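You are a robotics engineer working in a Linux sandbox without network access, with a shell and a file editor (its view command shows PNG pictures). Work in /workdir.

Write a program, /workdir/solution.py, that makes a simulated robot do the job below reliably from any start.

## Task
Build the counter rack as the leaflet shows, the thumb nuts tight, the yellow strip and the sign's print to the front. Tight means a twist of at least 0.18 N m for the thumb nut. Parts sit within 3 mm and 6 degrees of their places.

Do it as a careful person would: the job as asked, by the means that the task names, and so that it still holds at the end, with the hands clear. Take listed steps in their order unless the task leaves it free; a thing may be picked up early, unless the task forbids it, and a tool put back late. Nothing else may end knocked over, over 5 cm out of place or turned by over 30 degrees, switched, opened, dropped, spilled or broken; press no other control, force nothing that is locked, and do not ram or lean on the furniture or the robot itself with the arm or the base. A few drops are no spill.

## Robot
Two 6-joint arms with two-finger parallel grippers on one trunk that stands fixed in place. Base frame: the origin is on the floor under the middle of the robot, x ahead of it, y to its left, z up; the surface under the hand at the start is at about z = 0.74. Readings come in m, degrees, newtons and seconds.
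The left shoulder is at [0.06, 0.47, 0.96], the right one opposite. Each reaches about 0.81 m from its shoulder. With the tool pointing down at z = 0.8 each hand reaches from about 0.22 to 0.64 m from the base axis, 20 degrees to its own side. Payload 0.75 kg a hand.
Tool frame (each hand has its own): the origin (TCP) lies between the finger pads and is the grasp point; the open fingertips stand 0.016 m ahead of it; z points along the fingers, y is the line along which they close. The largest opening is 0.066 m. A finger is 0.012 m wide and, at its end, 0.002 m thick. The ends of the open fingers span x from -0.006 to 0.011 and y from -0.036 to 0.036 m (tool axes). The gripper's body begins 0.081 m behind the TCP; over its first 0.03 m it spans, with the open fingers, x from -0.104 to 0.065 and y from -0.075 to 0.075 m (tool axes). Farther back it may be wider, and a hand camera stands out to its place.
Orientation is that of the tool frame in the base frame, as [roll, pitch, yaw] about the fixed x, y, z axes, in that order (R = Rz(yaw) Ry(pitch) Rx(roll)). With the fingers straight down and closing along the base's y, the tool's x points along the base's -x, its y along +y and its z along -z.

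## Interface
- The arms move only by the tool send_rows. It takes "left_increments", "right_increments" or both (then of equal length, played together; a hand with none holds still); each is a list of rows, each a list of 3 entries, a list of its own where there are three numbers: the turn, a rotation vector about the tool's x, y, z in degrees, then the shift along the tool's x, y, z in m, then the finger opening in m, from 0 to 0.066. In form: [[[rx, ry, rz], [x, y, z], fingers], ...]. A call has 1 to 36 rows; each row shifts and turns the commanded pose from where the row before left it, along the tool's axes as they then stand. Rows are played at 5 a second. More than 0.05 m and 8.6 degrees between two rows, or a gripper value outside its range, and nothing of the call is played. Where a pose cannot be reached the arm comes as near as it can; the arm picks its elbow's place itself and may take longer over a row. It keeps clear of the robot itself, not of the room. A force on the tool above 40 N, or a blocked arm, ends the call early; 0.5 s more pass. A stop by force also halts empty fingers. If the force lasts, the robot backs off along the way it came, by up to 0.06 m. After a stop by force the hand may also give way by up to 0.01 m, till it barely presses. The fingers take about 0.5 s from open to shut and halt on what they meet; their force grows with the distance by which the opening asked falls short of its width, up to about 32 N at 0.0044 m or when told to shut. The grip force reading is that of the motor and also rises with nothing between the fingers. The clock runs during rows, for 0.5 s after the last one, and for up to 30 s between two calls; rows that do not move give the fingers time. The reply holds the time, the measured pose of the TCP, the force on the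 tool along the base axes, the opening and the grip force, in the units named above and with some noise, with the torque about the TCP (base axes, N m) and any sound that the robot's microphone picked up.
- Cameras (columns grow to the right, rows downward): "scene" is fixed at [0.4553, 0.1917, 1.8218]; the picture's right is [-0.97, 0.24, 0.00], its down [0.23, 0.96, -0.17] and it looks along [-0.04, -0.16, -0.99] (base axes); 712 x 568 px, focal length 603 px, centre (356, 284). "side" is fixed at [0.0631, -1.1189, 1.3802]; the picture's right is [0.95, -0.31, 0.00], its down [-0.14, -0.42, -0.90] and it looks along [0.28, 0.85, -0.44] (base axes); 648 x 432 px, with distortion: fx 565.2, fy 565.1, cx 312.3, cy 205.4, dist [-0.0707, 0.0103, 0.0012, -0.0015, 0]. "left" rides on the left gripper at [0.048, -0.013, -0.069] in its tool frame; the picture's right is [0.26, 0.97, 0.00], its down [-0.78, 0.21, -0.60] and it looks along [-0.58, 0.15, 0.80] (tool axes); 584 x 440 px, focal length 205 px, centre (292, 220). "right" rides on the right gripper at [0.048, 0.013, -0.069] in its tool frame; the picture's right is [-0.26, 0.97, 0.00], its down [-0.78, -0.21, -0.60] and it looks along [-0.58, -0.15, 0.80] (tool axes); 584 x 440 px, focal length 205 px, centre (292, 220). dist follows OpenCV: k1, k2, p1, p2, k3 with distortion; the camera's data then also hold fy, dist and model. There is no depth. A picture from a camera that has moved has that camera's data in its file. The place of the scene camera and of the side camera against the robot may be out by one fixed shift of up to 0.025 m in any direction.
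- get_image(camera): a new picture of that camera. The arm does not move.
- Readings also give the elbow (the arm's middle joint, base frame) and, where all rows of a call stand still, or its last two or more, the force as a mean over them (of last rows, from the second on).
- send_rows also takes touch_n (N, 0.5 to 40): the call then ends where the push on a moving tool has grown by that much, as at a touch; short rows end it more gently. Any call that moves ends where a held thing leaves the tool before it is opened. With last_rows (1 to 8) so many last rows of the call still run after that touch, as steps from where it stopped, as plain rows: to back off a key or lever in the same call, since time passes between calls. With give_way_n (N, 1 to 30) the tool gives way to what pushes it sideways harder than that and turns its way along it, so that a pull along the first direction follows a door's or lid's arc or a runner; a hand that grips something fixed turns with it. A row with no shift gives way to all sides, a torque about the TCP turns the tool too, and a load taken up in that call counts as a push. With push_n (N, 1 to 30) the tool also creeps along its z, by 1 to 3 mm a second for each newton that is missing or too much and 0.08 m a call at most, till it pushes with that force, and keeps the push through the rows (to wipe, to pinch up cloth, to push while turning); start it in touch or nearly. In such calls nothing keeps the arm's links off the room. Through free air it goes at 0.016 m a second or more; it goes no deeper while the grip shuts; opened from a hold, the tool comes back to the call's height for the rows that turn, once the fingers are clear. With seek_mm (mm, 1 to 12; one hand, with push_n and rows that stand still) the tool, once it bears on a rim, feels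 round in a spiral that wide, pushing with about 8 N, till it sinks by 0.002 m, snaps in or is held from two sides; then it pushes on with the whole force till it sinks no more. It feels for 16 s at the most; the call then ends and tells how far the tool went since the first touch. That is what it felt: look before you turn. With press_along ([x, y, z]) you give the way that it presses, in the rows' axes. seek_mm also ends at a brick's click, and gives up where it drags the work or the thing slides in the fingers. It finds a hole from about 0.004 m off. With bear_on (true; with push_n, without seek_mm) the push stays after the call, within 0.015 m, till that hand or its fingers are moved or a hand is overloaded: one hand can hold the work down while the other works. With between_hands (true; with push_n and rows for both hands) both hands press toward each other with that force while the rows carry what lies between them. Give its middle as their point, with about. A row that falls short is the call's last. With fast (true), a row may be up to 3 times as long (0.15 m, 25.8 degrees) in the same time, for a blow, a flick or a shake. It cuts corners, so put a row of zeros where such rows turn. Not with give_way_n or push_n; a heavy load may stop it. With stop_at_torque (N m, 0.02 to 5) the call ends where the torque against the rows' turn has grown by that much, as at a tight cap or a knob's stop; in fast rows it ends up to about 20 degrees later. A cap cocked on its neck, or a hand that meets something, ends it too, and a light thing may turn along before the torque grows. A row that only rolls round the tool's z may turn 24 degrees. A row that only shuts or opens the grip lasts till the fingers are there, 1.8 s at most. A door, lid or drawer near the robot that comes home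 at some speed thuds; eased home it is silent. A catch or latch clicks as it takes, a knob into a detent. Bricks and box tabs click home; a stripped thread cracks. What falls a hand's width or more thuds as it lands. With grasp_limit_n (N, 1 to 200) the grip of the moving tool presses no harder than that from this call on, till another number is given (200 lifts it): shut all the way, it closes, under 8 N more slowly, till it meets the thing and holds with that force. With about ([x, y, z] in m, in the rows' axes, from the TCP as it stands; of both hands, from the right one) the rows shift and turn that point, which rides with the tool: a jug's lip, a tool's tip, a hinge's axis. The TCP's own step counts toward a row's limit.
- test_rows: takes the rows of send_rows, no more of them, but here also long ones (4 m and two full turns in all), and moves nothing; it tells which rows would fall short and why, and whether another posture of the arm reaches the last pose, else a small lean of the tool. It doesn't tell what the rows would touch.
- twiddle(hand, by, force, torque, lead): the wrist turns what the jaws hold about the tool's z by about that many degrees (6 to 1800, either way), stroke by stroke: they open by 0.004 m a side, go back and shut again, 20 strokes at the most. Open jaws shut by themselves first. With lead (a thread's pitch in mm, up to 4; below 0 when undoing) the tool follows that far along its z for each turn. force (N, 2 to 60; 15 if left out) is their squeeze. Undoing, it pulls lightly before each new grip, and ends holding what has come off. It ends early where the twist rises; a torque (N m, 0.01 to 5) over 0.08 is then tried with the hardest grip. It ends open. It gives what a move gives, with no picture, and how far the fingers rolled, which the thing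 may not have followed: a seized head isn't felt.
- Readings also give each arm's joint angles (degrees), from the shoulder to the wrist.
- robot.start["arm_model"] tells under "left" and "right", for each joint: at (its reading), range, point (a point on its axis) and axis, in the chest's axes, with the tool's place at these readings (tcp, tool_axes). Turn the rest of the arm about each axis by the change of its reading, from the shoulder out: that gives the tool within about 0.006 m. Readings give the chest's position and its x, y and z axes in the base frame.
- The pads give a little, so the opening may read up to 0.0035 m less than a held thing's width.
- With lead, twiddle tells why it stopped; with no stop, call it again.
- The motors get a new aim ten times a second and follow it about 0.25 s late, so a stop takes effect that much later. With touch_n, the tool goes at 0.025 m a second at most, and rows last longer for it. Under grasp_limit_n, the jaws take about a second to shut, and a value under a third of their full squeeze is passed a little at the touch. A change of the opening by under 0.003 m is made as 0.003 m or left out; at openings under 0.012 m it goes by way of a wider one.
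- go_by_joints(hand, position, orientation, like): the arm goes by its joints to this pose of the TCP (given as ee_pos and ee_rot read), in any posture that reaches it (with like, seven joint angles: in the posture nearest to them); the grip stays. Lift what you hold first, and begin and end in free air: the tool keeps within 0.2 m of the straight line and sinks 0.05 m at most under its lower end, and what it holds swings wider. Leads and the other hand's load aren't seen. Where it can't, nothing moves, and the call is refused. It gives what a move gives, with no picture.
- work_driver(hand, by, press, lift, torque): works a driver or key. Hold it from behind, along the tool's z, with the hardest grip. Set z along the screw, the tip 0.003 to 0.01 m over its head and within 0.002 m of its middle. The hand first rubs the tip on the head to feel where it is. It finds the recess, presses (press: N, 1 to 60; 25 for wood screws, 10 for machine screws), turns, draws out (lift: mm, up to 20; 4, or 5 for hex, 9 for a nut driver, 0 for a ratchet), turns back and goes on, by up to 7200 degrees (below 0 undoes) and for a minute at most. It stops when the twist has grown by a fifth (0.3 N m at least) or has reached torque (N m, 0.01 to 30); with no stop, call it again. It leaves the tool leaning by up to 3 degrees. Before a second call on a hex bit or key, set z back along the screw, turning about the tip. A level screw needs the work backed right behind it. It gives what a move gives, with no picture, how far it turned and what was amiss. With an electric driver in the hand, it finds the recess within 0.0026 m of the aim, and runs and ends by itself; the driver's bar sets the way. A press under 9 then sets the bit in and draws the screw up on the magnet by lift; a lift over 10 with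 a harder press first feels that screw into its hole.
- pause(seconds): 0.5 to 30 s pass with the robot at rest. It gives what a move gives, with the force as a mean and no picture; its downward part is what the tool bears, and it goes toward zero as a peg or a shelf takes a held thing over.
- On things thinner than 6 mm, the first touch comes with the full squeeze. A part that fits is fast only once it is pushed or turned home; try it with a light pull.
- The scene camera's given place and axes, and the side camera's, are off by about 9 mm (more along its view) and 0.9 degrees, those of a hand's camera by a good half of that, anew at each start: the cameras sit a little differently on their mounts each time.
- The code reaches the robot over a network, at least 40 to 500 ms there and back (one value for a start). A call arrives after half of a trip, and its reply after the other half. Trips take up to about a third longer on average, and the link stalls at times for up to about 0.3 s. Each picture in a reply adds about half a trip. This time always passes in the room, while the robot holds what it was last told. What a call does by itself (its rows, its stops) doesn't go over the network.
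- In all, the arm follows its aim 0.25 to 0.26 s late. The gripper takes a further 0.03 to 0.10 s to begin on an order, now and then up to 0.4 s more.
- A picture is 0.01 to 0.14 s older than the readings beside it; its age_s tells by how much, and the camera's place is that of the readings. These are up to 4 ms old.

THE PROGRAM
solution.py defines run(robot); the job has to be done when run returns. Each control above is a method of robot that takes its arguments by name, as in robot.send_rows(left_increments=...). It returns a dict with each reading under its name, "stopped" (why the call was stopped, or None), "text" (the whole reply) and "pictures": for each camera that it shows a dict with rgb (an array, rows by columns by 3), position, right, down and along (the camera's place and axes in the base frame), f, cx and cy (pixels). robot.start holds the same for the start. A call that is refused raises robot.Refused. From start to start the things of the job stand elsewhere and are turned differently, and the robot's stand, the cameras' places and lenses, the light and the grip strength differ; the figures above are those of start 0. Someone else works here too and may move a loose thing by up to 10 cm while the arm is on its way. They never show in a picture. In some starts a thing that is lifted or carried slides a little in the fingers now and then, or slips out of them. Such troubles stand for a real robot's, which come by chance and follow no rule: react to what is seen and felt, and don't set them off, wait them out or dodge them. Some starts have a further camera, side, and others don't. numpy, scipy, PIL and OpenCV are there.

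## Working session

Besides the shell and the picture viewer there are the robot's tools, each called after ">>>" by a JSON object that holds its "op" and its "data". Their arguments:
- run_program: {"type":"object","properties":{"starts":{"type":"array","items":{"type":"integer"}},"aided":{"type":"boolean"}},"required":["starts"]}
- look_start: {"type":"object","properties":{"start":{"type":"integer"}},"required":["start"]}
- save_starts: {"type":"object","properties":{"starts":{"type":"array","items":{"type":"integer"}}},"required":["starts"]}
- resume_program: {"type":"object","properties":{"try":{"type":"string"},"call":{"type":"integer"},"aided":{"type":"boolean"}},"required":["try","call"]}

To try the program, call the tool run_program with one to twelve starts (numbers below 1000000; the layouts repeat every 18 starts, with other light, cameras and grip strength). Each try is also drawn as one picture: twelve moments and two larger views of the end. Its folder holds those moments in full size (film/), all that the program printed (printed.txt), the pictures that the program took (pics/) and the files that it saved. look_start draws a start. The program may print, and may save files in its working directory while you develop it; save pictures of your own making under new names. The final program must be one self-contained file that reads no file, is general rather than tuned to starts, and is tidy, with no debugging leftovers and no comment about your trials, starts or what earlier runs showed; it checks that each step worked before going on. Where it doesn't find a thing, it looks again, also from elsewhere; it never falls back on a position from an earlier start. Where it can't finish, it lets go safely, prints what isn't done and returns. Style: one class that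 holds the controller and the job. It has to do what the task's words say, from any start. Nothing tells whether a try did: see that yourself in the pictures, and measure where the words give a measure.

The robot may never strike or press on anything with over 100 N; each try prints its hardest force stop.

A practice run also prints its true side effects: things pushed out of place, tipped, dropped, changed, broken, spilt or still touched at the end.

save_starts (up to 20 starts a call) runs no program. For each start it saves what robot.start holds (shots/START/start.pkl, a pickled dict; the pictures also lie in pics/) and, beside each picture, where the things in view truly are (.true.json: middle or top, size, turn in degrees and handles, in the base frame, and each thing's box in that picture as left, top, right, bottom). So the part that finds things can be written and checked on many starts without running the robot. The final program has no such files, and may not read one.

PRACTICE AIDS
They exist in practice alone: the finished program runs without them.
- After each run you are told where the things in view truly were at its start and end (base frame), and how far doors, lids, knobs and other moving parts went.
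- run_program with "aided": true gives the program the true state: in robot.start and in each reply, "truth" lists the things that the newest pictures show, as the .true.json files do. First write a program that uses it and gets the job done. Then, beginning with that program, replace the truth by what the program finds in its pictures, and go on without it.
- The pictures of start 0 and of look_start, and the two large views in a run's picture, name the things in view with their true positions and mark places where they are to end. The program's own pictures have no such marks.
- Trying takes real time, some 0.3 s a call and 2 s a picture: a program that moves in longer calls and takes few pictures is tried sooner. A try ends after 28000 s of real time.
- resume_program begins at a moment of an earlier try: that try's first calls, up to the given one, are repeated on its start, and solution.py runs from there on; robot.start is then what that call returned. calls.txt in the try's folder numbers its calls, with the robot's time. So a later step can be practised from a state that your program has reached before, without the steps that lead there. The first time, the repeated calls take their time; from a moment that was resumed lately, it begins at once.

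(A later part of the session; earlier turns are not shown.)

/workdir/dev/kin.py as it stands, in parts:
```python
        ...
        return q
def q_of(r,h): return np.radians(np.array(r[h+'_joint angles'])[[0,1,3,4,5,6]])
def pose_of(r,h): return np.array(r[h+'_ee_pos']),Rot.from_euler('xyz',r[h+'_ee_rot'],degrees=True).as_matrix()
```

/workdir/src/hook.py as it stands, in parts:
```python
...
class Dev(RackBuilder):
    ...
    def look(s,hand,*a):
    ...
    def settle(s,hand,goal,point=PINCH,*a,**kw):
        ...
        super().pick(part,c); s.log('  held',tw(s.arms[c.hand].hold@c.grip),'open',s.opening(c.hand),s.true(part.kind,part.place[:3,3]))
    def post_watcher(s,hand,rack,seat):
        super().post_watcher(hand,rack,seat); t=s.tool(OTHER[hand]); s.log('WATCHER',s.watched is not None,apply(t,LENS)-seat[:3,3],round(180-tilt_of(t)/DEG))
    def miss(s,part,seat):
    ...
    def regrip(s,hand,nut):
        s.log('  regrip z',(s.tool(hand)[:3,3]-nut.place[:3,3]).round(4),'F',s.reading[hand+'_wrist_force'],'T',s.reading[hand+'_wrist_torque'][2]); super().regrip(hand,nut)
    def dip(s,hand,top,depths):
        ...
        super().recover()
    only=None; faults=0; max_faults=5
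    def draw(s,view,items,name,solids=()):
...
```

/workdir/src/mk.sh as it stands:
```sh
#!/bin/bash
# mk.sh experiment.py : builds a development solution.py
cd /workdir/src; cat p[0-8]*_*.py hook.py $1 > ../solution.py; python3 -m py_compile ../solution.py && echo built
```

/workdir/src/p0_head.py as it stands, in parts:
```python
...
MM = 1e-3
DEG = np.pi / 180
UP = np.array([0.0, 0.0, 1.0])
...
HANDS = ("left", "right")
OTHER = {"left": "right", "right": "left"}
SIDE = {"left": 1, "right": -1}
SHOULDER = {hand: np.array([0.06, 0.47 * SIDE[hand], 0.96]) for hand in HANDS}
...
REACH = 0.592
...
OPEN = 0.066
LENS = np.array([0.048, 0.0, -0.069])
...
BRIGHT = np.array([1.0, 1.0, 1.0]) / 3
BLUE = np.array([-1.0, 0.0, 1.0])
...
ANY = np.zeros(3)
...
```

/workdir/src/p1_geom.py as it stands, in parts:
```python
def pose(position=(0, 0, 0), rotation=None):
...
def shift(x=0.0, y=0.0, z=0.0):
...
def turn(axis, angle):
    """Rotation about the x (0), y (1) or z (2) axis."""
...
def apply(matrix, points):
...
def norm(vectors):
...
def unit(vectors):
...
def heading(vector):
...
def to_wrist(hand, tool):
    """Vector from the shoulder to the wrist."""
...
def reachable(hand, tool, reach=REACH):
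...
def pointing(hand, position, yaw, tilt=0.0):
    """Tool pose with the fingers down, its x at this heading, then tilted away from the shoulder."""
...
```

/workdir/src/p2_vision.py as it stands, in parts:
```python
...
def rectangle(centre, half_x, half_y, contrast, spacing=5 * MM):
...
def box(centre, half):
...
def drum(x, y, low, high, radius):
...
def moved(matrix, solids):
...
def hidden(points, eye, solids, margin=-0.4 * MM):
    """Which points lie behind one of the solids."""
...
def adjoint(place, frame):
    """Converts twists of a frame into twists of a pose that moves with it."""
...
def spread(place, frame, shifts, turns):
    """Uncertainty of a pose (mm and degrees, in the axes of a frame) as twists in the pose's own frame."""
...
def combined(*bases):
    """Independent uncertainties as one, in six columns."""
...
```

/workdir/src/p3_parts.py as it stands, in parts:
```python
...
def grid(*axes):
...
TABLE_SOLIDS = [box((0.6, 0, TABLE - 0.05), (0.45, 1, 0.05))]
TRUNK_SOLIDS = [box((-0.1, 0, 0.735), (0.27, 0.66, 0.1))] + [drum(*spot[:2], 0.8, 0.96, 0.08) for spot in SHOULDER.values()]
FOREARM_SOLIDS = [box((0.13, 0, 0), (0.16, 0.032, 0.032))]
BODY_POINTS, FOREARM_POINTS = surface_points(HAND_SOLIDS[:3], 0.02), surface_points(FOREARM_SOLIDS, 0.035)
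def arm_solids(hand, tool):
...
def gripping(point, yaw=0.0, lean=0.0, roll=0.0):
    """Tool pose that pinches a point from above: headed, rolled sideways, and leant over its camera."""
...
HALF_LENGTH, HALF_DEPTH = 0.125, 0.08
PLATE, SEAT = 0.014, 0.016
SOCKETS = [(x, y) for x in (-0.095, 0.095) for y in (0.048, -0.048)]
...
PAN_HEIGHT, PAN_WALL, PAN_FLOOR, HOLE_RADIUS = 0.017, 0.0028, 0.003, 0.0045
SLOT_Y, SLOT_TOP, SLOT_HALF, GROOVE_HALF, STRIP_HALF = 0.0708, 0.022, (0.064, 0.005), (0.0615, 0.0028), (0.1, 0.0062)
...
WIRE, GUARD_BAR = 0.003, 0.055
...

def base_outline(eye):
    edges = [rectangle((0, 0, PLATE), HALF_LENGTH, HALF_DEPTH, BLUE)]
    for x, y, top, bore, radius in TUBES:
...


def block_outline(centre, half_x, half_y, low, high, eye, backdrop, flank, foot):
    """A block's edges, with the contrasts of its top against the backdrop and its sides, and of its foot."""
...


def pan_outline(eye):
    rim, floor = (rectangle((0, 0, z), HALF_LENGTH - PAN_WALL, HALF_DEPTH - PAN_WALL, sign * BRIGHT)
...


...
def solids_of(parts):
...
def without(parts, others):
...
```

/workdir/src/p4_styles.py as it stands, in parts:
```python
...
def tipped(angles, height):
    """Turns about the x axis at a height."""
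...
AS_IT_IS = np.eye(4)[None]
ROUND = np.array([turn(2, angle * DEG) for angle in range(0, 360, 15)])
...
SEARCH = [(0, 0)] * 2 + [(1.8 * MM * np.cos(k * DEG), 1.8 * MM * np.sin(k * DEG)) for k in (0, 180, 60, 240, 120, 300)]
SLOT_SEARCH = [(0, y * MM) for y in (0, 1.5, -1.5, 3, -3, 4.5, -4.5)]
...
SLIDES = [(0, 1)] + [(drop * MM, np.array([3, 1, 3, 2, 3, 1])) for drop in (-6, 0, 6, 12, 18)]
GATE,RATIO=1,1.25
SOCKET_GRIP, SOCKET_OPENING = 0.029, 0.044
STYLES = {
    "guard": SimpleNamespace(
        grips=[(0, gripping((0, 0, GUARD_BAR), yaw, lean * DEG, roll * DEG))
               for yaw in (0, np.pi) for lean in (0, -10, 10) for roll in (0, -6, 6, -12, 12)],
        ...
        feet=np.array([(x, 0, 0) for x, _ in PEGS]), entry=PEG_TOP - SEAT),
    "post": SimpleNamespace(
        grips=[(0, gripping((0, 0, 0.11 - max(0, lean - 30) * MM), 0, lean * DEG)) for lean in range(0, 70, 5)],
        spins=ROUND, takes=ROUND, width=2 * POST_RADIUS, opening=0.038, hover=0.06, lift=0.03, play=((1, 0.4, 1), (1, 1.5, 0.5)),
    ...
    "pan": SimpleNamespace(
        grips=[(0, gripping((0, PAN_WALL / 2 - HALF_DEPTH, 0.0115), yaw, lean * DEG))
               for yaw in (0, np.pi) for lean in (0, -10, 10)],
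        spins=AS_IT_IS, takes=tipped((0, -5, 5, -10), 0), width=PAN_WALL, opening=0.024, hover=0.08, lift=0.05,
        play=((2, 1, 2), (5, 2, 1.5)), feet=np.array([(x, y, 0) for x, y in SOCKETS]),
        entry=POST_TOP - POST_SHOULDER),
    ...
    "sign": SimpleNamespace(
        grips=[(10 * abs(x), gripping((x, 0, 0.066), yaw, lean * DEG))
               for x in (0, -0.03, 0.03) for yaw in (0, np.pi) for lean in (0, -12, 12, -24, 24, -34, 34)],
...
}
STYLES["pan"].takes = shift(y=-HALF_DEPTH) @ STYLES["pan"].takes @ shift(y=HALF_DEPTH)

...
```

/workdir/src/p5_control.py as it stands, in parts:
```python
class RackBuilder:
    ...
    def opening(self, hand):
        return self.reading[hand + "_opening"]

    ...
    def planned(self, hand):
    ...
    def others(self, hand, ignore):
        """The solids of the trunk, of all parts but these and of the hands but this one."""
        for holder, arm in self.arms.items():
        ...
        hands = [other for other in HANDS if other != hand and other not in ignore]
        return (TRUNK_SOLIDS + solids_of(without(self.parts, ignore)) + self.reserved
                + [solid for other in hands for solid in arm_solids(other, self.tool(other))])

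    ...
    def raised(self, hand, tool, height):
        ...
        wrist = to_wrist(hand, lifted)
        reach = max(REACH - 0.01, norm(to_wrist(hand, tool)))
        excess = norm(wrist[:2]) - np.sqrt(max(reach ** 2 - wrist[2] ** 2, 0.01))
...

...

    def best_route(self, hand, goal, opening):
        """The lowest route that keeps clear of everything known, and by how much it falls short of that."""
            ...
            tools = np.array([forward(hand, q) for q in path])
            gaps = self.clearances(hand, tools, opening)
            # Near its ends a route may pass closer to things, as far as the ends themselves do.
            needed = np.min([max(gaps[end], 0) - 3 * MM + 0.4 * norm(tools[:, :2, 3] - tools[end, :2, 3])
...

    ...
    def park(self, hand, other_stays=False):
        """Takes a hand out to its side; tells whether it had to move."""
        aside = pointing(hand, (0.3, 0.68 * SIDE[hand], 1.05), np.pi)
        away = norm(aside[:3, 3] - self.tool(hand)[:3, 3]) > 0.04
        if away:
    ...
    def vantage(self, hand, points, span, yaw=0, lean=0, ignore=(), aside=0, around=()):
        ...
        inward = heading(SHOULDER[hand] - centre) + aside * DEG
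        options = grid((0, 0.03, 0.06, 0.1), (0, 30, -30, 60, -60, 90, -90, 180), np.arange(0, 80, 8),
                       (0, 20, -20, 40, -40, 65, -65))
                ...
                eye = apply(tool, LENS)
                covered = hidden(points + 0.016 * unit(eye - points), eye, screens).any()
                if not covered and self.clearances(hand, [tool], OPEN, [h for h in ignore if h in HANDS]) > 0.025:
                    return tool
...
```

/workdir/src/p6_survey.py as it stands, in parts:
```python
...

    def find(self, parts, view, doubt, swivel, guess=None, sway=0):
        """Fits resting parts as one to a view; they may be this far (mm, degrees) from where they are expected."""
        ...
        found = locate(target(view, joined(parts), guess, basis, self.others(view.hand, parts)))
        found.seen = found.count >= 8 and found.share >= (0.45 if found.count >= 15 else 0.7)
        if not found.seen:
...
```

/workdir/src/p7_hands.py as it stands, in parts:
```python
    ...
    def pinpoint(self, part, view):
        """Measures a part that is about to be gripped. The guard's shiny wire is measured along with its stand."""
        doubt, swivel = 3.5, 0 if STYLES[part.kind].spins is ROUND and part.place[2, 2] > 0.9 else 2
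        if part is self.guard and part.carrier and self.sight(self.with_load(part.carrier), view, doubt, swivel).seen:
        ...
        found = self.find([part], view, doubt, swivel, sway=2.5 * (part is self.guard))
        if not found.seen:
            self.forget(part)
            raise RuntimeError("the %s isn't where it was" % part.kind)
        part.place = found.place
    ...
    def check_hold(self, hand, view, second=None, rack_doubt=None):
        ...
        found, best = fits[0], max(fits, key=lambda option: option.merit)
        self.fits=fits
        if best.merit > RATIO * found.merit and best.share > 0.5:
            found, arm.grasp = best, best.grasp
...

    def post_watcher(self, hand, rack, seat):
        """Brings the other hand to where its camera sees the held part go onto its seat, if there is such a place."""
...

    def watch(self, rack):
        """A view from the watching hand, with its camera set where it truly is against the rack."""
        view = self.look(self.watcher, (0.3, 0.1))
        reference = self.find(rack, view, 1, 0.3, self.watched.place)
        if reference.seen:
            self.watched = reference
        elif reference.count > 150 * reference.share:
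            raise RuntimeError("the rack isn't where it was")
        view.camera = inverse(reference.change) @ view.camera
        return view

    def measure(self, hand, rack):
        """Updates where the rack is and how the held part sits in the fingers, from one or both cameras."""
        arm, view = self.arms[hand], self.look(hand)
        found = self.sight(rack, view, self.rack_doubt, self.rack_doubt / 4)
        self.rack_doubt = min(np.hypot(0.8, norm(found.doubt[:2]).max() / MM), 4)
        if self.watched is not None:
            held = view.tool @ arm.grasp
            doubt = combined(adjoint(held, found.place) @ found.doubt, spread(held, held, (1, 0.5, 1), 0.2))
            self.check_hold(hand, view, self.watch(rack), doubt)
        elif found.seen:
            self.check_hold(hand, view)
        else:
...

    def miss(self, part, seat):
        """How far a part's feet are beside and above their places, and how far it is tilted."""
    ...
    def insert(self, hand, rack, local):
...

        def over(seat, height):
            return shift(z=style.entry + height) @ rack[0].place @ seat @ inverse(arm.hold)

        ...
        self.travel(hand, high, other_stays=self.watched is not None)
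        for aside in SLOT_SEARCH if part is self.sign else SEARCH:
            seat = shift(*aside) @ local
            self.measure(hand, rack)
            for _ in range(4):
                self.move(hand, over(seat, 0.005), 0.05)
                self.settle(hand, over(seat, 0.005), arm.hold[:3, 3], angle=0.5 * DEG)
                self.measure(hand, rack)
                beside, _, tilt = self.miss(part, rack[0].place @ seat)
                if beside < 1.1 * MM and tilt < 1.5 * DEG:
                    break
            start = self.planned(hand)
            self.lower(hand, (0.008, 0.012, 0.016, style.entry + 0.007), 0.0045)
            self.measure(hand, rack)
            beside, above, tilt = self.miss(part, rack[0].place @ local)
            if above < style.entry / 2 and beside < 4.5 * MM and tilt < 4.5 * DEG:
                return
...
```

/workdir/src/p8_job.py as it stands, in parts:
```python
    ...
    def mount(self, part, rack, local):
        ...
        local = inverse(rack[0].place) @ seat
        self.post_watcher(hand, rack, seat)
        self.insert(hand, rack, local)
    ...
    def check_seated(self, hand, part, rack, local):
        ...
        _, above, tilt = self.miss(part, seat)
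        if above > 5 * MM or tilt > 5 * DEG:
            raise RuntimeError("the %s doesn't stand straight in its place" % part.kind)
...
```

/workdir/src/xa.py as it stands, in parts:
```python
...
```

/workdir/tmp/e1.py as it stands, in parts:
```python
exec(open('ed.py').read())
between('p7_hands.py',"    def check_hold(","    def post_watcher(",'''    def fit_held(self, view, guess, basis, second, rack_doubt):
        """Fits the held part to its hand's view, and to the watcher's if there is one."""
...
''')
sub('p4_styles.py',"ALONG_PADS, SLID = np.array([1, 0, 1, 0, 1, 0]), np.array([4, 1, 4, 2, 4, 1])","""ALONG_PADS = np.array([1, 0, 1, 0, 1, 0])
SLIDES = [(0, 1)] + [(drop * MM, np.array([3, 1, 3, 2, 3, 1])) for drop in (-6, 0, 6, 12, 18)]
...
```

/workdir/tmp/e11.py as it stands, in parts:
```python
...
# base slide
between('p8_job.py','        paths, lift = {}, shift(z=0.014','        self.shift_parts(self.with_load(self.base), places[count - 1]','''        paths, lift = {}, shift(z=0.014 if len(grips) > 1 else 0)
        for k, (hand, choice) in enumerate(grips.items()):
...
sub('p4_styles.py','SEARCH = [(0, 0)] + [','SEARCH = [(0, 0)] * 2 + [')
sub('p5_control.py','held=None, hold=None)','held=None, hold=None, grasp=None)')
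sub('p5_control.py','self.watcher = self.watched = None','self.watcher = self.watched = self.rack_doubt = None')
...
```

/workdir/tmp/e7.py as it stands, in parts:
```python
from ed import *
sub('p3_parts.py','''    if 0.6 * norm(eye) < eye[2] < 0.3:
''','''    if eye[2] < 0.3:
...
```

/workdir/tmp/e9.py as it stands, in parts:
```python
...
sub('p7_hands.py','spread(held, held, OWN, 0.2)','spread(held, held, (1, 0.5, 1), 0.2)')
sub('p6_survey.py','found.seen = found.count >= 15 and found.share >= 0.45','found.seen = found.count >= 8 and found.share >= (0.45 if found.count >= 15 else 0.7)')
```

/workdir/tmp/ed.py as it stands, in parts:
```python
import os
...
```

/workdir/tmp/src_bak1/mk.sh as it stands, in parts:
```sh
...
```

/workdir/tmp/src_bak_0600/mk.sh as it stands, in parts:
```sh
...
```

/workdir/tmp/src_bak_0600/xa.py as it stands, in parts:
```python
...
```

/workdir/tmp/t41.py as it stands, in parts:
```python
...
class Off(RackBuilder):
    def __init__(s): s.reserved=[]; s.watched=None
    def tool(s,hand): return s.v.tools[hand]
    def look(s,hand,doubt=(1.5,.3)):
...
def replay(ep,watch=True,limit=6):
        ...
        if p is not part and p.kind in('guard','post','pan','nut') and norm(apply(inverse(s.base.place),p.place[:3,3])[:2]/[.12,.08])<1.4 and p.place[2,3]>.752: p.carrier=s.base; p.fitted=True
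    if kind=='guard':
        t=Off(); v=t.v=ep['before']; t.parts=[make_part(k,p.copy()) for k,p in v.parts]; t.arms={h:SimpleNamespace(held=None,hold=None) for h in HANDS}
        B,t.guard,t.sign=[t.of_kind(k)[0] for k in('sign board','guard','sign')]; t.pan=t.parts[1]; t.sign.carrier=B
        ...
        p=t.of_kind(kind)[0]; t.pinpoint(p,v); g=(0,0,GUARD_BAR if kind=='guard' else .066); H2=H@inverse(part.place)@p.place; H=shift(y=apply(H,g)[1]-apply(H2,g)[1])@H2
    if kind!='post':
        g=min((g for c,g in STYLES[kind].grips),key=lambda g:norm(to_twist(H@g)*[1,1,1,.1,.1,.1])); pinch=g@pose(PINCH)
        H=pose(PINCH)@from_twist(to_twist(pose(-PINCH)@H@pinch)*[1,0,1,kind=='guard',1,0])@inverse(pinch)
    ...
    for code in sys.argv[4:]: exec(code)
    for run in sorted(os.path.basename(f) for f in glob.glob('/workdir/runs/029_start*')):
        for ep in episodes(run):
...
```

```bash
cd /workdir/tmp; grep -h "  held" ../runs/033*/log.txt | awk '{for(i=1;i<=NF;i++) if($i=="open") print $(i+1)}' | sort -n | awk '{printf "%s ", $1} END {print ""}' | cut -c1-400
cat > e2.py <<'E'
exec(open('ed.py').read())
sub('p4_styles.py',"\nGATE,RATIO=1,1.25","")
sub('p7_hands.py',"GATE","0.85"); sub('p7_hands.py',"RATIO","1.25"); sub('p7_hands.py',"        self.fits=fits\n","")
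# 1 base outline
s=open('/workdir/src/p3_parts.py').read()
i=s.index("def base_outline"); j=s.index("def block_outline"); k=s.index("def pan_outline")
s=s[:i]+s[j:k]+s[i:j]+s[k:]
s=s.replace("    edges = [rectangle((0, 0, PLATE), HALF_LENGTH, HALF_DEPTH, BLUE)]","    edges = [block_outline((0, 0), HALF_LENGTH, HALF_DEPTH, 0.003, PLATE, eye, BLUE, BLUE + BRIGHT / 2, ANY)]")
open('/workdir/src/p3_parts.py','w').write(s)
# 2 deck, 5 wall
between('p3_parts.py',"TRUNK_SOLIDS =","FOREARM_SOLIDS",'''WALL_SOLIDS = [box((-0.85, 0, 0.4), (0.1, 1.5, 0.8))]
TRUNK_SOLIDS = ([box((-0.1, 0, 0.75), (0.28, 0.66, 0.1))]
                + [drum(*spot[:2], 0.8, 0.96, 0.08) for spot in SHOULDER.values()])
''')
sub('p5_control.py','''        """The solids of the trunk, of all parts but these and of the hands but this one."""''','''        """The solids of the trunk, the wall beside the table, all parts but these and the hands but this one."""''')
sub('p5_control.py','''        return (TRUNK_SOLIDS + solids_of(without(self.parts, ignore)) + self.reserved
                + [solid''','''        return (TRUNK_SOLIDS + moved(self.leaflet.place, WALL_SOLIDS) + solids_of(without(self.parts, ignore))
                + self.reserved + [solid''')
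sub('p5_control.py','''                covered = hidden(points + 0.016 * unit(eye - points), eye, screens).any()
''','''                covered = (hidden(points + 0.016 * unit(eye - points), eye, screens).any()
                           or hidden(framed, eye, TRUNK_SOLIDS, 0.015).any())
''')
sub('p5_control.py','''        aside = pointing(hand, (0.3, 0.68 * SIDE[hand], 1.05), np.pi)
''','''        options = [pointing(hand, (0.3, y * SIDE[hand], 1.05), np.pi) for y in (0.66, 0.6, 0.54, 0.48)]
        aside = options[np.argmax(np.minimum(self.clearances(hand, options, OPEN, HANDS), 0.045))]
''')
# 3 watch
between('p7_hands.py',"    def watch(","    def miss(",'''    def watch(self, rack):
        """A view from the watching hand, with its camera set where it truly is against the rack."""
        view = self.look(self.watcher, (0.3, 0.1))
        reference = self.find(rack, view, 1, 0.3, self.watched.place)
        if reference.seen:
            self.watched = reference
        view.camera, view.bare = inverse(reference.change) @ view.camera, reference.gone
        return view

    def measure(self, hand, rack):
        """Updates where the rack is and how the held part sits in the fingers, from one or both cameras."""
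        arm, view = self.arms[hand], self.look(hand)
        found = self.sight(rack, view, self.rack_doubt, self.rack_doubt / 4)
        self.rack_doubt = min(np.hypot(0.8, norm(found.doubt[:2]).max() / MM), 4)
        second = None if self.watched is None else self.watch(rack)
        if not found.seen and (second is None or second.bare):
            raise RuntimeError("the rack isn't where it was")
        held = view.tool @ arm.grasp
        doubt = combined(adjoint(held, found.place) @ found.doubt, spread(held, held, (1, 0.5, 1), 0.2))
        self.check_hold(hand, view, second, doubt)

''')
sub('p6_survey.py','''        if not found.seen:
            found.place, found.doubt = guess, basis
''','''        found.gone = found.share < 0.35 and found.count > 150 * found.share
        if not found.seen:
            found.place, found.doubt = guess, basis
''')
sub('p6_survey.py',"def find(self, parts, view, doubt, swivel, guess=None, sway=0):","def find(self, parts, view, doubt, swivel, guess=None, sway=0, least=0.45):")
sub('p6_survey.py',"found.share >= (0.45 if found.count >= 15 else 0.7)","found.share >= (least if found.count >= 15 else 0.7)")
# 6 pinpoint
between('p7_hands.py',"        doubt, swivel = 3.5, 0 if","        if not found.seen:\n            self.forget(part)",'''        doubt, swivel, least = 3.5, 0 if STYLES[part.kind].spins is ROUND and part.place[2, 2] > 0.9 else 2, 0.45
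        if part is self.guard and part.carrier and self.sight(self.with_load(part.carrier), view, doubt, swivel).seen:
            doubt, swivel, least = 0.4, 0.4, 0.3
        found = self.find([part], view, doubt, swivel, sway=2.5 * (part is self.guard), least=least)
''')
# 7, 8
sub('p7_hands.py',"beside < 4.5 * MM and tilt < 4.5 * DEG","beside < style.width / 2 + 3 * MM and tilt < 4.5 * DEG")
sub('p8_job.py',"tilt > 5 * DEG:","tilt > (8 if part is self.sign else 5) * DEG:")
# 4 pan, deeper grips
between('p4_styles.py','''        grips=[(0, gripping((0, PAN_WALL / 2''','''        play=((2, 1, 2), (5''','''        grips=[(0, gripping((0, (LEDGE + HALF_DEPTH) / 2, 0.0125), yaw, lean * DEG))
               for yaw in (0, np.pi) for lean in (0, -8, 8, -16, 16, -24, 24, -32, 32, -40, 40)],
        spins=AS_IT_IS, takes=tipped((0, 5, -5, 10), 0), width=HALF_DEPTH - LEDGE, opening=0.034, hover=0.08, lift=0.05,
''')
sub('p4_styles.py',"STYLES[\"pan\"].takes = shift(y=-HALF_DEPTH) @ STYLES[\"pan\"].takes @ shift(y=HALF_DEPTH)","STYLES[\"pan\"].takes = shift(y=HALF_DEPTH) @ STYLES[\"pan\"].takes @ shift(y=-HALF_DEPTH)")
sub('p4_styles.py',"SOCKET_GRIP, SOCKET_OPENING = 0.029, 0.044","SOCKET_GRIP, SOCKET_OPENING, LEDGE = 0.029, 0.044, SLOT_Y - SLOT_HALF[1]")
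sub('p4_styles.py',"gripping((0, 0, GUARD_BAR), yaw, lean * DEG, roll * DEG))","gripping((0, 0, GUARD_BAR), yaw, lean * DEG, roll * DEG) @ shift(z=0.007))")
sub('p4_styles.py',"0.11 - max(0, lean - 30) * MM","0.102 - max(0, lean - 38) * MM")
sub('p4_styles.py',"gripping((x, 0, 0.066), yaw","gripping((x, 0, 0.06), yaw")
sub('hook.py',"max_faults=5","max_faults=10")
E
python3 e2.py; cat fk/all.sh; cat fk/dry.py | head -80
```

```text
0.0017 0.0018 0.0019 0.002 0.002 0.0026 0.0026 0.0027 0.0027 0.0027 0.0028 0.0032 0.004 0.0041 0.0048 0.0049 0.0049 0.005 0.005 0.005 0.005 0.0051 0.0051 0.0051 0.0052 0.0058 0.0187 0.0187 0.0187 0.0187 0.0188 0.0188 0.0188 0.0188 0.0188 0.0188 0.0188 0.0188 0.0188 0.0189 0.0189 0.0189 0.0189 0.0189 0.0189 0.0189 0.0189 0.0189 0.0189 0.0189 0.0189 0.0189 0.0189 0.0189 0.0189 0.0189 0.0189 0.0189 0
cd /workdir/tmp/fk; (python3 dry.py 0 1 2 3 4 5 6 7 8 > a.txt 2>&1 & python3 dry.py 9 10 11 12 13 14 15 16 17 > b.txt 2>&1; wait); cat a.txt b.txt | grep -v tightened | paste -s | sed 's/==/\n/g' | cut -c1-200; grep -H -E "FAULT" */log.txt | cut -c1-220
# logic-only dry run: perfect motion and an oracle for vision
import sys,time,os,glob,json; sys.path[:0]=['/workdir','/workdir/src']
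import numpy as np, solution as S, fake, lib
from types import SimpleNamespace as NS
S.lag=lambda q,w:np.zeros(6); S.Dev.draw=lambda *a:None; S.Dev.dump=lambda s:None; S.Dev.checkpoint=lambda s,n:None
def loc(*T):
    v,o,p=T[0].view,T[0].outline,T[0].place
    flip=o.__name__[:3] in('bas','pan','sig') and getattr(loc,'last',None) is not None and loc.v is v and loc.o==o.__name__ and (loc.last[:3,0]@p[:3,0])<0
    loc.last,loc.v,loc.o=p,v,o.__name__
    return NS(place=p,share=1,count=100,merit=100-flip,strain=0,doubt=S.spread(p,p,.2,.1),information=np.eye(6),state=np.zeros(T[0].basis.shape[1]))
S.locate=loc; S.find_stud=lambda v,n:n
class D(S.Dev):
    def get_bearings(s):
        for h in S.HANDS: s.park(h)
        P,s.table_edge=lib.layout(s.n0); s.scene_fix=np.eye(4); s.table_spots=S.table_spots(S.make_plan(s.overhead(),.74))
        for k in('base','pan','post board','sign board','leaflet'):
            p=s.of_kind(k)[0]; s.shift_parts(s.with_load(p),[q for q in P if q.kind==k][0].place@S.inverse(p.place))
        T={tuple(t['centre']):t for f in glob.glob(f'/workdir/shots/{s.n0}/pics/*.true.json') for t in json.load(open(f))['things'] if t['name']=='thumb nut'}
        for t in T.values(): s.parts.append(S.make_part('nut',S.pose(t['centre'])@S.turn(2,(90 if t['tilt']==106 else 0)*S.DEG)@S.turn(1,t['tilt']*S.DEG)@S.shift(z=-.01525)))
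    def examine_nut(s,nut):
        if not nut.examined: s.close_look(nut,.15,8); s.close_look(nut,.15,40,50); nut.examined=True
    def opening(s,h): return s.arms[h].grip or .02
    def check_grip(s,h,p): pass
    def twist(s,h): return .39
    def survey(s): pass
    def dip(s,h,top,d): S.RackBuilder.dip(s,h,top,[0.002]); return S.shift(z=-.0035*(len(d)==1))@top
    max_faults=0
class F(fake.Fake):
    k=0
    def send_rows(s,**kw):
        r=super().send_rows(**kw)
        if 'stop_at_torque' in kw:
            s.k+=1
            if s.k%8==0: r['stopped']='torque'
        s.t=getattr(s,'t',0)+.9+.2*len(kw.get('left_increments') or kw['right_increments']); r['t']=round(s.t); return r
for n in map(int,sys.argv[1:]):
    os.makedirs(str(n),exist_ok=True); os.chdir(str(n)); open('log.txt','w').close()
    d=D(F(n)); d.n0=n; t=time.process_time(); print('== layout',n)
    try: d.build()
    except KeyboardInterrupt: pass
    print('calls',d.robot.n,'t',d.robot.t,'cpu',round(time.process_time()-t)); os.chdir('..')
```

```bash
cd /workdir/src; ./mk.sh xa.py; timeout 570 bash /workdir/tmp/fk/all.sh; cd /workdir/tmp/fk; for n in $(seq 0 17); do echo $n $(grep -A6 "PICK pan" $n/log.txt | grep -h "PICK pan" | cut -d' ' -f4-9) '|' $(sed -n '/the top pan/,$p' $n/log.txt | grep -m1 WATCHER| cut -d' ' -f2-) '| others' $(grep WATCHER $n/log.txt | awk '{print substr($3,1,1) $NF}'); done
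```

```text
built

 layout 0	The rack is built.	calls 582 t 1288 cpu 31	
 layout 1	The rack is built.	calls 529 t 1179 cpu 20	
 layout 2	The rack is built.	calls 549 t 1233 cpu 26	
 layout 3	The rack is built.	calls 528 t 1175 cpu 19	
 layout 4	The rack is built.	calls 527 t 1194 cpu 29	
 layout 5	The rack is built.	calls 528 t 1172 cpu 22	
 layout 6	The rack is built.	calls 524 t 1174 cpu 27	
 layout 7	The rack is built.	calls 528 t 1180 cpu 20	
 layout 8	the top pan: the left hand has no clear way	calls 222 t 390 cpu 19	
 layout 9	The rack is built.	calls 527 t 1188 cpu 21	
 layout 10	The rack is built.	calls 528 t 1180 cpu 19	
 layout 11	The rack is built.	calls 564 t 1245 cpu 38	
 layout 12	The rack is built.	calls 528 t 1173 cpu 20	
 layout 13	The rack is built.	calls 546 t 1211 cpu 20	
 layout 14	The rack is built.	calls 546 t 1231 cpu 25	
 layout 15	The rack is built.	calls 528 t 1172 cpu 21	
 layout 16	The rack is built.	calls 528 t 1176 cpu 20	
 layout 17	The rack is built.	calls 528 t 1178 cpu 23
8/log.txt:[222] FAULT the left hand has no clear way ['fit_pan', 'mount', 'insert', 'travel']
0 left cost 2.2 lean 24 24 | WATCHER True [-0.2193 -0.1103 0.1981] 40 | others T56 T64 T56 T64 T64 T40 T56
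1 left cost 2.2 lean 24 24 | WATCHER True [-0.2194 -0.1099 0.1982] 40 | others T56 T64 T56 T72 T64 T40 T56
2 left cost 2.2 lean 24 24 | WATCHER True [-0.2214 -0.106 0.1981] 40 | others T56 T64 T64 T72 T64 T40 T72
3 left cost 1.6 lean 16 16 | WATCHER True [-0.2176 -0.1136 0.1981] 40 | others T56 T64 T56 T72 T64 T40 T56
4 left cost 0.4 lean 0 0 | WATCHER True [-0.1171 -0.1421 0.213 ] 32 | others F0 T56 T56 T64 T64 T32 T64
5 left cost 1.6 lean 16 16 | WATCHER True [-0.2176 -0.1136 0.1982] 40 | others T56 T64 T56 T64 T64 T40 T56
6 left cost 0.4 lean 0 0 | WATCHER True [-0.1504 -0.1828 0.2071] 40 | others F0 T64 T56 T72 T56 T40 T64
7 left cost 0.4 lean 0 0 | WATCHER True [-0.1554 -0.1787 0.2071] 40 | others T40 T64 T56 T72 T64 T40 T56
8 left cost 2.8 lean 32 32 | WATCHER True [-0.1463 -0.0197 0.2014] 24 | others T48 T64 T56 T72 T72 T24
9 left cost 0.4 lean 0 0 | WATCHER True [-0.1238 -0.1761 0.1857] 40 | others F0 T48 T56 T64 T64 T40 T64
10 left cost 1.6 lean 16 16 | WATCHER True [-0.1143 -0.0968 0.2356] 24 | others T48 T56 T56 T64 T64 T24 T64
11 left cost 2.2 lean 24 24 | WATCHER True [-0.2194 -0.11 0.1981] 40 | others T56 T64 T56 T72 T64 T40 T56
12 left cost 2.2 lean 24 24 | WATCHER True [-0.2195 -0.11 0.1981] 40 | others T56 T64 T56 T72 T64 T40 T56
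13 left cost 1.6 lean 16 16 | WATCHER True [-0.1144 -0.0968 0.2357] 24 | others T48 T56 T56 T64 T64 T24 T64
14 left cost 0.4 lean 0 0 | WATCHER True [-0.1195 -0.1399 0.213 ] 32 | others T40 F0 T56 T64 T64 T32 T64
15 left cost 2.2 lean 24 24 | WATCHER True [-0.2194 -0.11 0.1981] 40 | others T56 T64 T56 T72 T64 T40 T56
16 left cost 2.2 lean 24 24 | WATCHER True [-0.2195 -0.11 0.1981] 40 | others T56 T64 T56 T72 T64 T40 T56
17 left cost 2.2 lean 24 24 | WATCHER True [-0.2212 -0.1064 0.1981] 40 | others T56 T64 T64 T72 T64 T40 T72
```

```bash
cd /workdir/tmp; cat > e3.py <<'E'
exec(open('ed.py').read())
between('p7_hands.py',"    def post_watcher(","    def watch(",'''    def above_seat(self, hand, seat, height):
        """The tool's pose that has the held part this far above where it enters its seat."""
        arm = self.arms[hand]
        return shift(z=STYLES[arm.held.kind].entry + height) @ seat @ inverse(arm.hold)

    def watching_pose(self, hand, rack, seat):
        """A pose of the other hand from which its camera sees the held part go onto its seat, or None."""
        part = self.arms[hand].held
        entry, feet = STYLES[part.kind].entry, STYLES[part.kind].feet
        marks = np.vstack([apply(seat, feet + (entry + z) * UP) for z in (0.004, part.points[:, 2].max() / 2)])
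        around = apply(rack[0].place, [(*socket, PLATE) for socket in SOCKETS] if part is self.pan else PLATE * UP)
        self.reserved = [solid for z in (-entry, 0.04) for solid in arm_solids(hand, self.above_seat(hand, seat, z))]
        try:
            return self.vantage(OTHER[hand], marks, 0.27 if part is self.pan else 0.2, 0, 40, [part, hand], 0, around)
        except RuntimeError:
            return None
        finally:
            self.reserved = []

    def bring_over(self, hand, rack, seat):
        """Carries the held part over its seat, with the other hand posted to watch if there is a place for it.

        The watcher goes first and measures the bare rack, unless it would then stand in the way.
        """
        self.watcher, self.watched, lookout = OTHER[hand], None, self.watching_pose(hand, rack, seat)
        low = self.above_seat(hand, seat, 0.01)
        high = self.raised(hand, low, low[2, 3] + (0.04 if self.arms[hand].held is self.sign else 0.02))
        if lookout is None:
            return self.travel(hand, high)
        self.reserved = arm_solids(self.watcher, lookout)
        in_the_way = self.best_route(hand, high, self.opening(hand), [self.watcher])[0] > 0.005
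        self.reserved = []
        if in_the_way:
            self.travel(hand, high)
        self.travel(self.watcher, lookout, OPEN, other_stays=in_the_way)
        self.watched = self.find(rack, self.look(self.watcher, (5, 1.2)), 4, 1.5)
        if self.watched.gone:
            raise RuntimeError("the rack isn't where it was")
        if not self.watched.seen:
            self.watched = None
        if not in_the_way:
            self.travel(hand, high, other_stays=True)

''')
between('p7_hands.py','''
        def over(seat, height):''',"            start = self.planned(hand)\n            self.lower",'''        for aside in SLOT_SEARCH if part is self.sign else SEARCH:
            seat = shift(*aside) @ local
            self.measure(hand, rack)
            for _ in range(4):
                over = self.above_seat(hand, rack[0].place @ seat, 0.005)
                self.move(hand, over, 0.05)
                self.settle(hand, over, arm.hold[:3, 3], angle=0.5 * DEG)
                self.measure(hand, rack)
                beside, _, tilt = self.miss(part, rack[0].place @ seat)
                if beside < 1.1 * MM and tilt < 1.5 * DEG:
                    break
''')
sub('p8_job.py',"self.post_watcher(hand, rack, seat)","self.bring_over(hand, rack, seat)")
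sub('p5_control.py',"def best_route(self, hand, goal, opening):","def best_route(self, hand, goal, opening, ignore=()):")
sub('p5_control.py',"gaps = self.clearances(hand, tools, opening)\n            # Near","gaps = self.clearances(hand, tools, opening, ignore)\n            # Near")
sub('hook.py',"""    def post_watcher(s,hand,rack,seat):
        super().post_watcher(hand,rack,seat);""","""    def bring_over(s,hand,rack,seat):
        super().bring_over(hand,rack,seat);""")
E
python3 e3.py; cd ../src; ./mk.sh xa.py; cd ../tmp/fk; cat > dbg.py <<'E'
import sys
src=open('dry.py').read()
i=src.index("for n in map(int")
exec(src[:i])
def vant(self, hand, points, span, yaw=0, lean=0, ignore=(), aside=0, around=()):
    try: return S.RackBuilder.vantage(self,hand,points,span,yaw,lean,ignore,aside,around)
    except RuntimeError:
        globals().update({k:v for k,v in vars(S).items() if not k.startswith('__')})
        points = np.reshape(points, (-1, 3)); framed = np.vstack([points, np.reshape(around, (-1, 3))])
        centre, screens = framed.mean(0), self.others(hand, ignore); inward = heading(SHOULDER[hand] - centre) + aside * DEG
        out=[]
        for farther, spin, tilt, swing in grid((0, 0.05, 0.1,.15), (0, 30, -30, 60, -60, 90, -90, 180), np.arange(8, 80, 8),(0, 20, -20, 40, -40, 65, -65,90,-90,115,-115)):
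            spot = LENS + (span + farther) * np.array([-0.16, 0, 1])
            tool = (pose(centre) @ turn(2, inward + swing * DEG) @ turn(1, tilt * DEG) @ turn(2, (yaw + spin - swing) * DEG) @ turn(0, np.pi) @ pose(-spot))
            x, y, z = (apply(inverse(tool), framed) - LENS).T
            if ((x < 0.14 * z) & (x > -0.5 * z) & (np.abs(y) < 0.6 * z)).all() and reachable(hand, tool, REACH - 0.012):
                eye = apply(tool, LENS); g=self.clearances(hand, [tool], OPEN, [h for h in ignore if h in HANDS])[0]
                if g>.02: out.append((farther,spin,tilt,swing,hidden(points + 0.016 * unit(eye - points), eye, screens).astype(int).tolist(),hidden(framed, eye, TRUNK_SOLIDS, 0.015).any(),round(g,3),eye.round(2).tolist()))
        print(hand,centre,len(out)); out.sort(key=lambda o:(sum(o[4])+o[5],abs(o[2]-40)))
        for o in out[:8]: print('  ',*o)
        raise KeyboardInterrupt
D.vantage=vant
exec(src[i:])
E
python3 dbg.py 4 6 14 2>&1 | cut -c1-150
```

```text
built
== layout 4
right [0.2766 0.075  0.7856] 279
   0.15 -60.0 32.0 -65.0 [0, 0, 0, 0] False 0.023 [0.04, 0.06, 1.05]
   0.15 60.0 56.0 65.0 [0, 0, 0, 0] False 0.042 [0.49, -0.16, 0.94]
   0.15 90.0 56.0 65.0 [0, 0, 0, 0] False 0.023 [0.51, -0.14, 0.94]
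   0.1 -60.0 40.0 -65.0 [0, 0, 0, 0] True 0.032 [0.05, 0.06, 0.98]
   0.1 -90.0 40.0 -65.0 [0, 0, 0, 0] True 0.036 [0.05, 0.08, 0.99]
   0.15 -30.0 40.0 -65.0 [0, 0, 0, 0] True 0.046 [0.02, 0.03, 1.02]
   0.15 -60.0 40.0 -65.0 [0, 0, 0, 0] True 0.046 [0.01, 0.05, 1.02]
   0.15 -90.0 40.0 -65.0 [0, 0, 0, 0] True 0.046 [0.01, 0.08, 1.02]
calls 70 t 143 cpu 15
== layout 6
right [0.2916 0.061  0.7856] 291
   0.15 180.0 48.0 -65.0 [0, 0, 0, 0] False 0.046 [0.05, 0.11, 1.04]
   0.15 60.0 56.0 65.0 [0, 0, 0, 0] False 0.034 [0.5, -0.18, 0.94]
   0.15 90.0 56.0 65.0 [0, 0, 0, 0] False 0.021 [0.52, -0.16, 0.94]
   0.1 -30.0 40.0 -65.0 [0, 0, 0, 0] True 0.032 [0.07, 0.03, 0.99]
   0.1 -60.0 40.0 -65.0 [0, 0, 0, 0] True 0.026 [0.06, 0.05, 0.98]
   0.1 -90.0 40.0 -65.0 [0, 0, 0, 0] True 0.033 [0.07, 0.08, 0.99]
   0.15 -30.0 40.0 -65.0 [0, 0, 0, 0] True 0.046 [0.03, 0.02, 1.02]
   0.15 -60.0 40.0 -65.0 [0, 0, 0, 0] True 0.046 [0.02, 0.05, 1.02]
calls 70 t 143 cpu 14
== layout 14
right [0.386  0.1593 0.7943] 233
   0.05 180.0 40.0 -40.0 [0, 1] False 0.03 [0.25, 0.13, 1.01]
   0.1 0.0 40.0 -20.0 [0, 1] False 0.037 [0.23, -0.01, 1.0]
   0.1 0.0 40.0 -40.0 [0, 1] False 0.024 [0.19, 0.05, 1.0]
   0.1 30.0 40.0 -20.0 [0, 1] False 0.036 [0.25, -0.01, 1.0]
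   0.1 -30.0 40.0 0.0 [0, 1] False 0.024 [0.26, -0.03, 1.0]
   0.1 -30.0 40.0 -20.0 [0, 1] False 0.043 [0.21, 0.01, 0.99]
   0.1 -30.0 40.0 -40.0 [0, 1] False 0.024 [0.18, 0.06, 0.99]
   0.1 60.0 40.0 -40.0 [0, 1] False 0.041 [0.23, 0.04, 1.03]
calls 119 t 237 cpu 14
```

```bash
cd /workdir/tmp; python3 - <<'E'
exec(open('ed.py').read())
sub('p7_hands.py',"(0.004, part.points[:, 2].max() / 2)","(0.004, 0.4 * part.points[:, 2].max())")
sub('p5_control.py',"grid((0, 0.03, 0.06, 0.1), (0, 30,","grid((0, 0.03, 0.06, 0.1, 0.14), (0, 30,")
E
sed -i 's/029_start/033_start/' t41.py; (python3 t41.py guard 0 0 & python3 t41.py guard 1 0; wait); cd ../src; ./mk.sh xa.py; timeout 500 bash /workdir/tmp/fk/all.sh | grep -v "is built"; cd /workdir/tmp/fk; for n in $(seq 0 17); do echo $n $(grep WATCHER $n/log.txt | awk '{print substr($3,1,1) $NF}'); done | paste - - -
```

```text
built

0 T48 T64 T56 T40 T48 T40 T56	1 T56 T64 T56 T40 T48 T40 T56	2 T56 T64 T64 T40 T48 T40 T72
3 T56 T64 T56 T40 T48 T24 T56	4 T56 T40 T56 T40 T48 T32 T64	5 T56 T64 T56 T40 T48 T24 T56
6 T48 T64 T56 T48 T48 T32 T64	7 T40 T64 T56 T40 T48 T40 T72	8 T56 T64 T56 T40 T48 T24 T56
9 F0 T40 T56 T48 T40 T40 T64	10 T56 T64 T56 T40 T48 T24 T56	11 T56 T64 T56 T40 T48 T40 T56
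12 T56 T64 T56 T40 T48 T40 T56	13 T56 T64 T56 T40 T48 T24 T56	14 T40 T72 T56 T48 T48 T32 T64
15 T56 T64 T56 T40 T48 T40 T56	16 T56 T64 T56 T40 T48 T40 T56	17 T56 T64 T64 T40 T48 T40 T72Traceback (most recent call last):
  File "/workdir/tmp/t41.py", line 62, in <module>
    first,res,s=replay(ep,watch,4)
                ~~~~~~^^^^^^^^^^^^
  File "/workdir/tmp/t41.py", line 35, in replay
    p=t.of_kind(kind)[0]; t.pinpoint(p,v); g=(0,0,GUARD_BAR if kind=='guard' else .066); H2=H@inverse(part.place)@p.place; H=shift(y=apply(H,g)[1]-apply(H2,g)[1])@H2
                          ~~~~~~~~~~^^^^^
  File "<string>", line 632, in pinpoint
  File "<string>", line 422, in sight
  File "<string>", line 412, in find
  File "<string>", line 212, in others
AttributeError: 'Off' object has no attribute 'leaflet'
Traceback (most recent call last):
  File "/workdir/tmp/t41.py", line 62, in <module>
    first,res,s=replay(ep,watch,4)
                ~~~~~~^^^^^^^^^^^^
  File "/workdir/tmp/t41.py", line 35, in replay
    p=t.of_kind(kind)[0]; t.pinpoint(p,v); g=(0,0,GUARD_BAR if kind=='guard' else .066); H2=H@inverse(part.place)@p.place; H=shift(y=apply(H,g)[1]-apply(H2,g)[1])@H2
                          ~~~~~~~~~~^^^^^
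  File "<string>", line 632, in pinpoint
  File "<string>", line 422, in sight
  File "<string>", line 412, in find
  File "<string>", line 212, in others
AttributeError: 'Off' object has no attribute 'leaflet'
```

```bash
cd /workdir/tmp; python3 - <<'E'
s=open('t41.py').read()
s=s.replace("    def tool(s,hand): return s.v.tools[hand]","    leaflet=SimpleNamespace(place=np.eye(4))\n    def tool(s,hand): return s.v.tools[hand]")
s=s.replace("    if kind=='guard':\n        t=Off()","    if 0:\n        t=Off()").replace("    if kind!='post':\n","    if 0:\n")
open('t41.py','w').write(s)
E
(python3 t41.py guard 0 0 & python3 t41.py guard 1 0; wait);  python3 t41.py post 0 0
```

```text
['guard'] 39 mean [ 0.24 -0.24  0.62 -0.01] rms [1.11 0.61 2.09 0.56] max [2.3 1.9 6.6 1.5]
['guard'] 39 mean [-0.11 -0.12 -0.14 -0.05] rms [0.78 0.51 1.75 0.61] max [1.6 1.2 6.1 2.2]
['post'] 127 mean [-0.44 -0.17 -0.9   0.24] rms [0.94 1.01 1.36 0.74] max [2.1 2.7 3.4 2.9]
```

```bash
cd /workdir/runs; grep -v "  fit\|settle\|twist\|regrip" 033_start27/log.txt | awk -F'[][]' '$2>470 && $2<530' | cut -c1-250; grep -v "  fit\|twist\|regrip" 033_start29/log.txt | awk -F'[][]' '$2>272 && $2<284' | cut -c1-250;  grep -v "  fit\|twist\|regrip" 033_start26/log.txt | awk -F'[][]' '$2>72 && $2<90' | cut -c1-250
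```

```text
[472]   stud [1.5 0.6 0. ]
[480] LOWER 1 of 2 4.2 F [10.6, 16.6, 2.4]
[481] DIP top [348.5  10.2 894.5] rest [-0.4  0.9 -1.9] F [10.6, 16.6, 2.4] (array([ 88.3,  43.5, 170. ]), 'tilt', 1, 'yaw', 175, [0.894, 0.925])
[484]   stud [1.6 0.8 0. ]
[492] LOWER 1 of 1 4.3 F [10.8, 17.6, 5.6]
[493] DIP top [354.4   6.8 892.6] rest [1.4 0.9 0.4] F [10.8, 17.6, 5.6] (array([ 92.1,  51.6, 169. ]), 'tilt', 1, 'yaw', 174, [0.894, 0.925])
[495] EXTRA send_rows {'right hand out of reach, approached as far as the arm can': 'row 3 (row 3: the arm is stretched; short by 0.007 m and 0.0 degrees)'}
[495] FAULT the right arm fell short on its way ['fit_nut', 'start_nut', 'slip_on', 'look_past', 'travel']
[501] SURVEY edge 0.232 leaflet [0.652 0.124] [('base', [6, -3, 0, -1]), ('pan', [5, -3, 0, 0]), ('post board', [0.431, -0.16, 0.752]), ('sign board', [0.556, 0.452, 0.757]), ('nut', [-5, -5, -2]), ('nut', [8, -2, 0]), ('nut', [8, -4, 0]), ('nut', [0
[503]   stud [1.6 1.2 0. ]
[507] LOWER 1 of 2 4.1 F [6.4, 10.6, -0.3]
[508] DIP top [348.4  10.4 893.9] rest [-1.8  0.7 -0.7] F [6.4, 10.6, -0.3] (array([ 88.3,  42.5, 170. ]), 'tilt', 1, 'yaw', 175, [0.894, 0.926])
[511]   stud [1.7 1.1 0. ]
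[515] LOWER 1 of 1 3.3 F [10.5, 17.5, 2.3]
[516] DIP top [354.5   6.8 893.1] rest [0.8 0.3 2.2] F [10.5, 17.5, 2.3] (array([ 92.1,  50.6, 172. ]), 'tilt', 1, 'yaw', 175, [0.896, 0.928])
[519]   stud [1.8 0.9 0. ]
[524] LOWER 1 of 1 5.0 F [12.6, 21.0, 2.6]
[525] DIP top [354.7   7.  893.1] rest [ 0.5 -0.   1.4] F [12.6, 21.0, 2.6] (array([ 93.1,  51.6, 171. ]), 'tilt', 0, 'yaw', 175, [0.896, 0.927])
[528]   stud [2.1 1.  0. ]
[274] miss post [ 0.   0.  -0.  -0.6 -0.3  0. ] TRUE (array([ 95.2, -48.7,  85. ]), 'tilt', 0, 'yaw', 45, [0.756, 0.894])
[274] CHECKPOINT post4
[274] ===== the top pan t 563.6 cpu 85
[276] FAULT there is no grip for the pan ['fit_pan', 'mount']
[76] settle left True 1 [ 1.  -0.3 -0.4] -> [-1.   0.1 -0.6] [ 0.1 -0.1 -0. ]
[82] settle right True 2 [-1.9 -1.2 -2.9] -> [ 1.1 -0.2  0. ] [ 0.4 -0.  -0.1]
[87] STOP send_rows stopped in row 5 (right hand): the force on the tool passed its limit at 40 N (the readings are from after the stop); the commanded pose is now the me
[87] FAULT stopped in row 5 (right hand): the force on the tool passed its limit at 40 N (the readings are from after the stop); the commanded pose is now the measured one ['place_base', 'slide_base', 'slide_base', 'follow', 'play', 'send']
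```

```bash
cd /workdir/tmp; python3 - <<'E'
exec(open('ed.py').read())
sub('p5_control.py',"reach = max(REACH - 0.01, norm(to_wrist(hand, tool)))","reach = np.clip(norm(to_wrist(hand, tool)), REACH - 0.01, REACH + 3 * MM)")
import pickle
C=pickle.load(open('../runs/033_start26/calls.pkl','rb'))
for n,name,kw,r in C[82:90]:
    if name=='send_rows': print(n,[ (h,r[h+'_ee_pos'],r[h+'_wrist_force'],r[h+'_opening'],r[h+'_joint angles'][3]) for h in('left','right')],r.get('stopped'))
E
grep -h "PINS\|SLID" ../runs/033_start26/log.txt | cut -c1-200; grep -h -i "hardest\|force" ../runs/033_start26/printed.txt | head; cd ../src; ./mk.sh xa.py
```

```text
83 [('left', [0.5097, 0.1273, 0.7717], [-4.2, 3.0, 2.0], 0.0441, 53.4), ('right', [0.4552, -0.0645, 0.79], [-6.5, -11.6, 3.6], 0.0441, 40.8)] None
84 [('left', [0.5113, 0.1297, 0.7714], [-4.9, 5.8, 5.0], 0.0281, 53.4), ('right', [0.4539, -0.0663, 0.7885], [-13.4, -20.1, 8.1], 0.0281, 40.8)] None
85 [('left', [0.5111, 0.1298, 0.7716], [7.1, -5.3, -4.0], 0.0281, 53.4), ('right', [0.4538, -0.0662, 0.7886], [-13.3, -18.7, 8.2], 0.0281, 40.7)] None
86 [('left', [0.5111, 0.1298, 0.7716], [4.8, -4.4, -2.0], 0.0281, 53.4), ('right', [0.4536, -0.0661, 0.7884], [-5.0, -8.3, -2.9], 0.0281, 40.6)] None
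87 [('left', [0.4998, 0.1343, 0.7718], [-16.3, 11.6, -1.3], 0.0281, 57.3), ('right', [0.44, -0.0611, 0.7895], [-16.0, -22.6, 1.3], 0.0281, 42.3)] stopped in row 5 (right hand): the force on the tool passed its limit at 40 N (the readings are from after the stop); the commanded pose is now the measured one
88 [('left', [0.5001, 0.1344, 0.7718], [-15.7, 11.5, -2.5], 0.0277, 57.1), ('right', [0.4401, -0.061, 0.7895], [-14.2, -22.0, 0.4], 0.0281, 42.0)] None
89 [('left', [0.5008, 0.134, 0.7722], [-8.8, 5.5, 1.8], 0.0398, 56.9), ('right', [0.4402, -0.061, 0.7895], [-14.0, -18.9, -0.6], 0.0281, 41.9)] None
90 [('left', [0.5015, 0.1343, 0.8186], [0.2, 0.0, -6.2], 0.0398, 54.8), ('right', [0.4403, -0.061, 0.7895], [-12.8, -17.8, -0.3], 0.0281, 41.8)] None
[72] PINS 22 39 [((0.095, -0.048), 0, 0.6), ((-0.095, 0.048), 36, -0.04)]
[100] PINS 21 38 [((0.095, -0.048), 0, 0.6), ((-0.095, 0.048), 36, -0.04)]
[122] SLID [1, 2, 0, 2] 37 True [0.433 0.032] -170
[125] PINS 20 20 [((-0.095, -0.048), 12, 0.39), ((0.095, 0.048), 0, 0.6)]
[147] SLID [7, 4, 0, 0] 19 True [0.413 0.012] -90
the base: stopped in row 5 (right hand): the force on the tool passed its limit at 40 N (the readings are from after the stop); the commanded pose is now the measured one
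built
```

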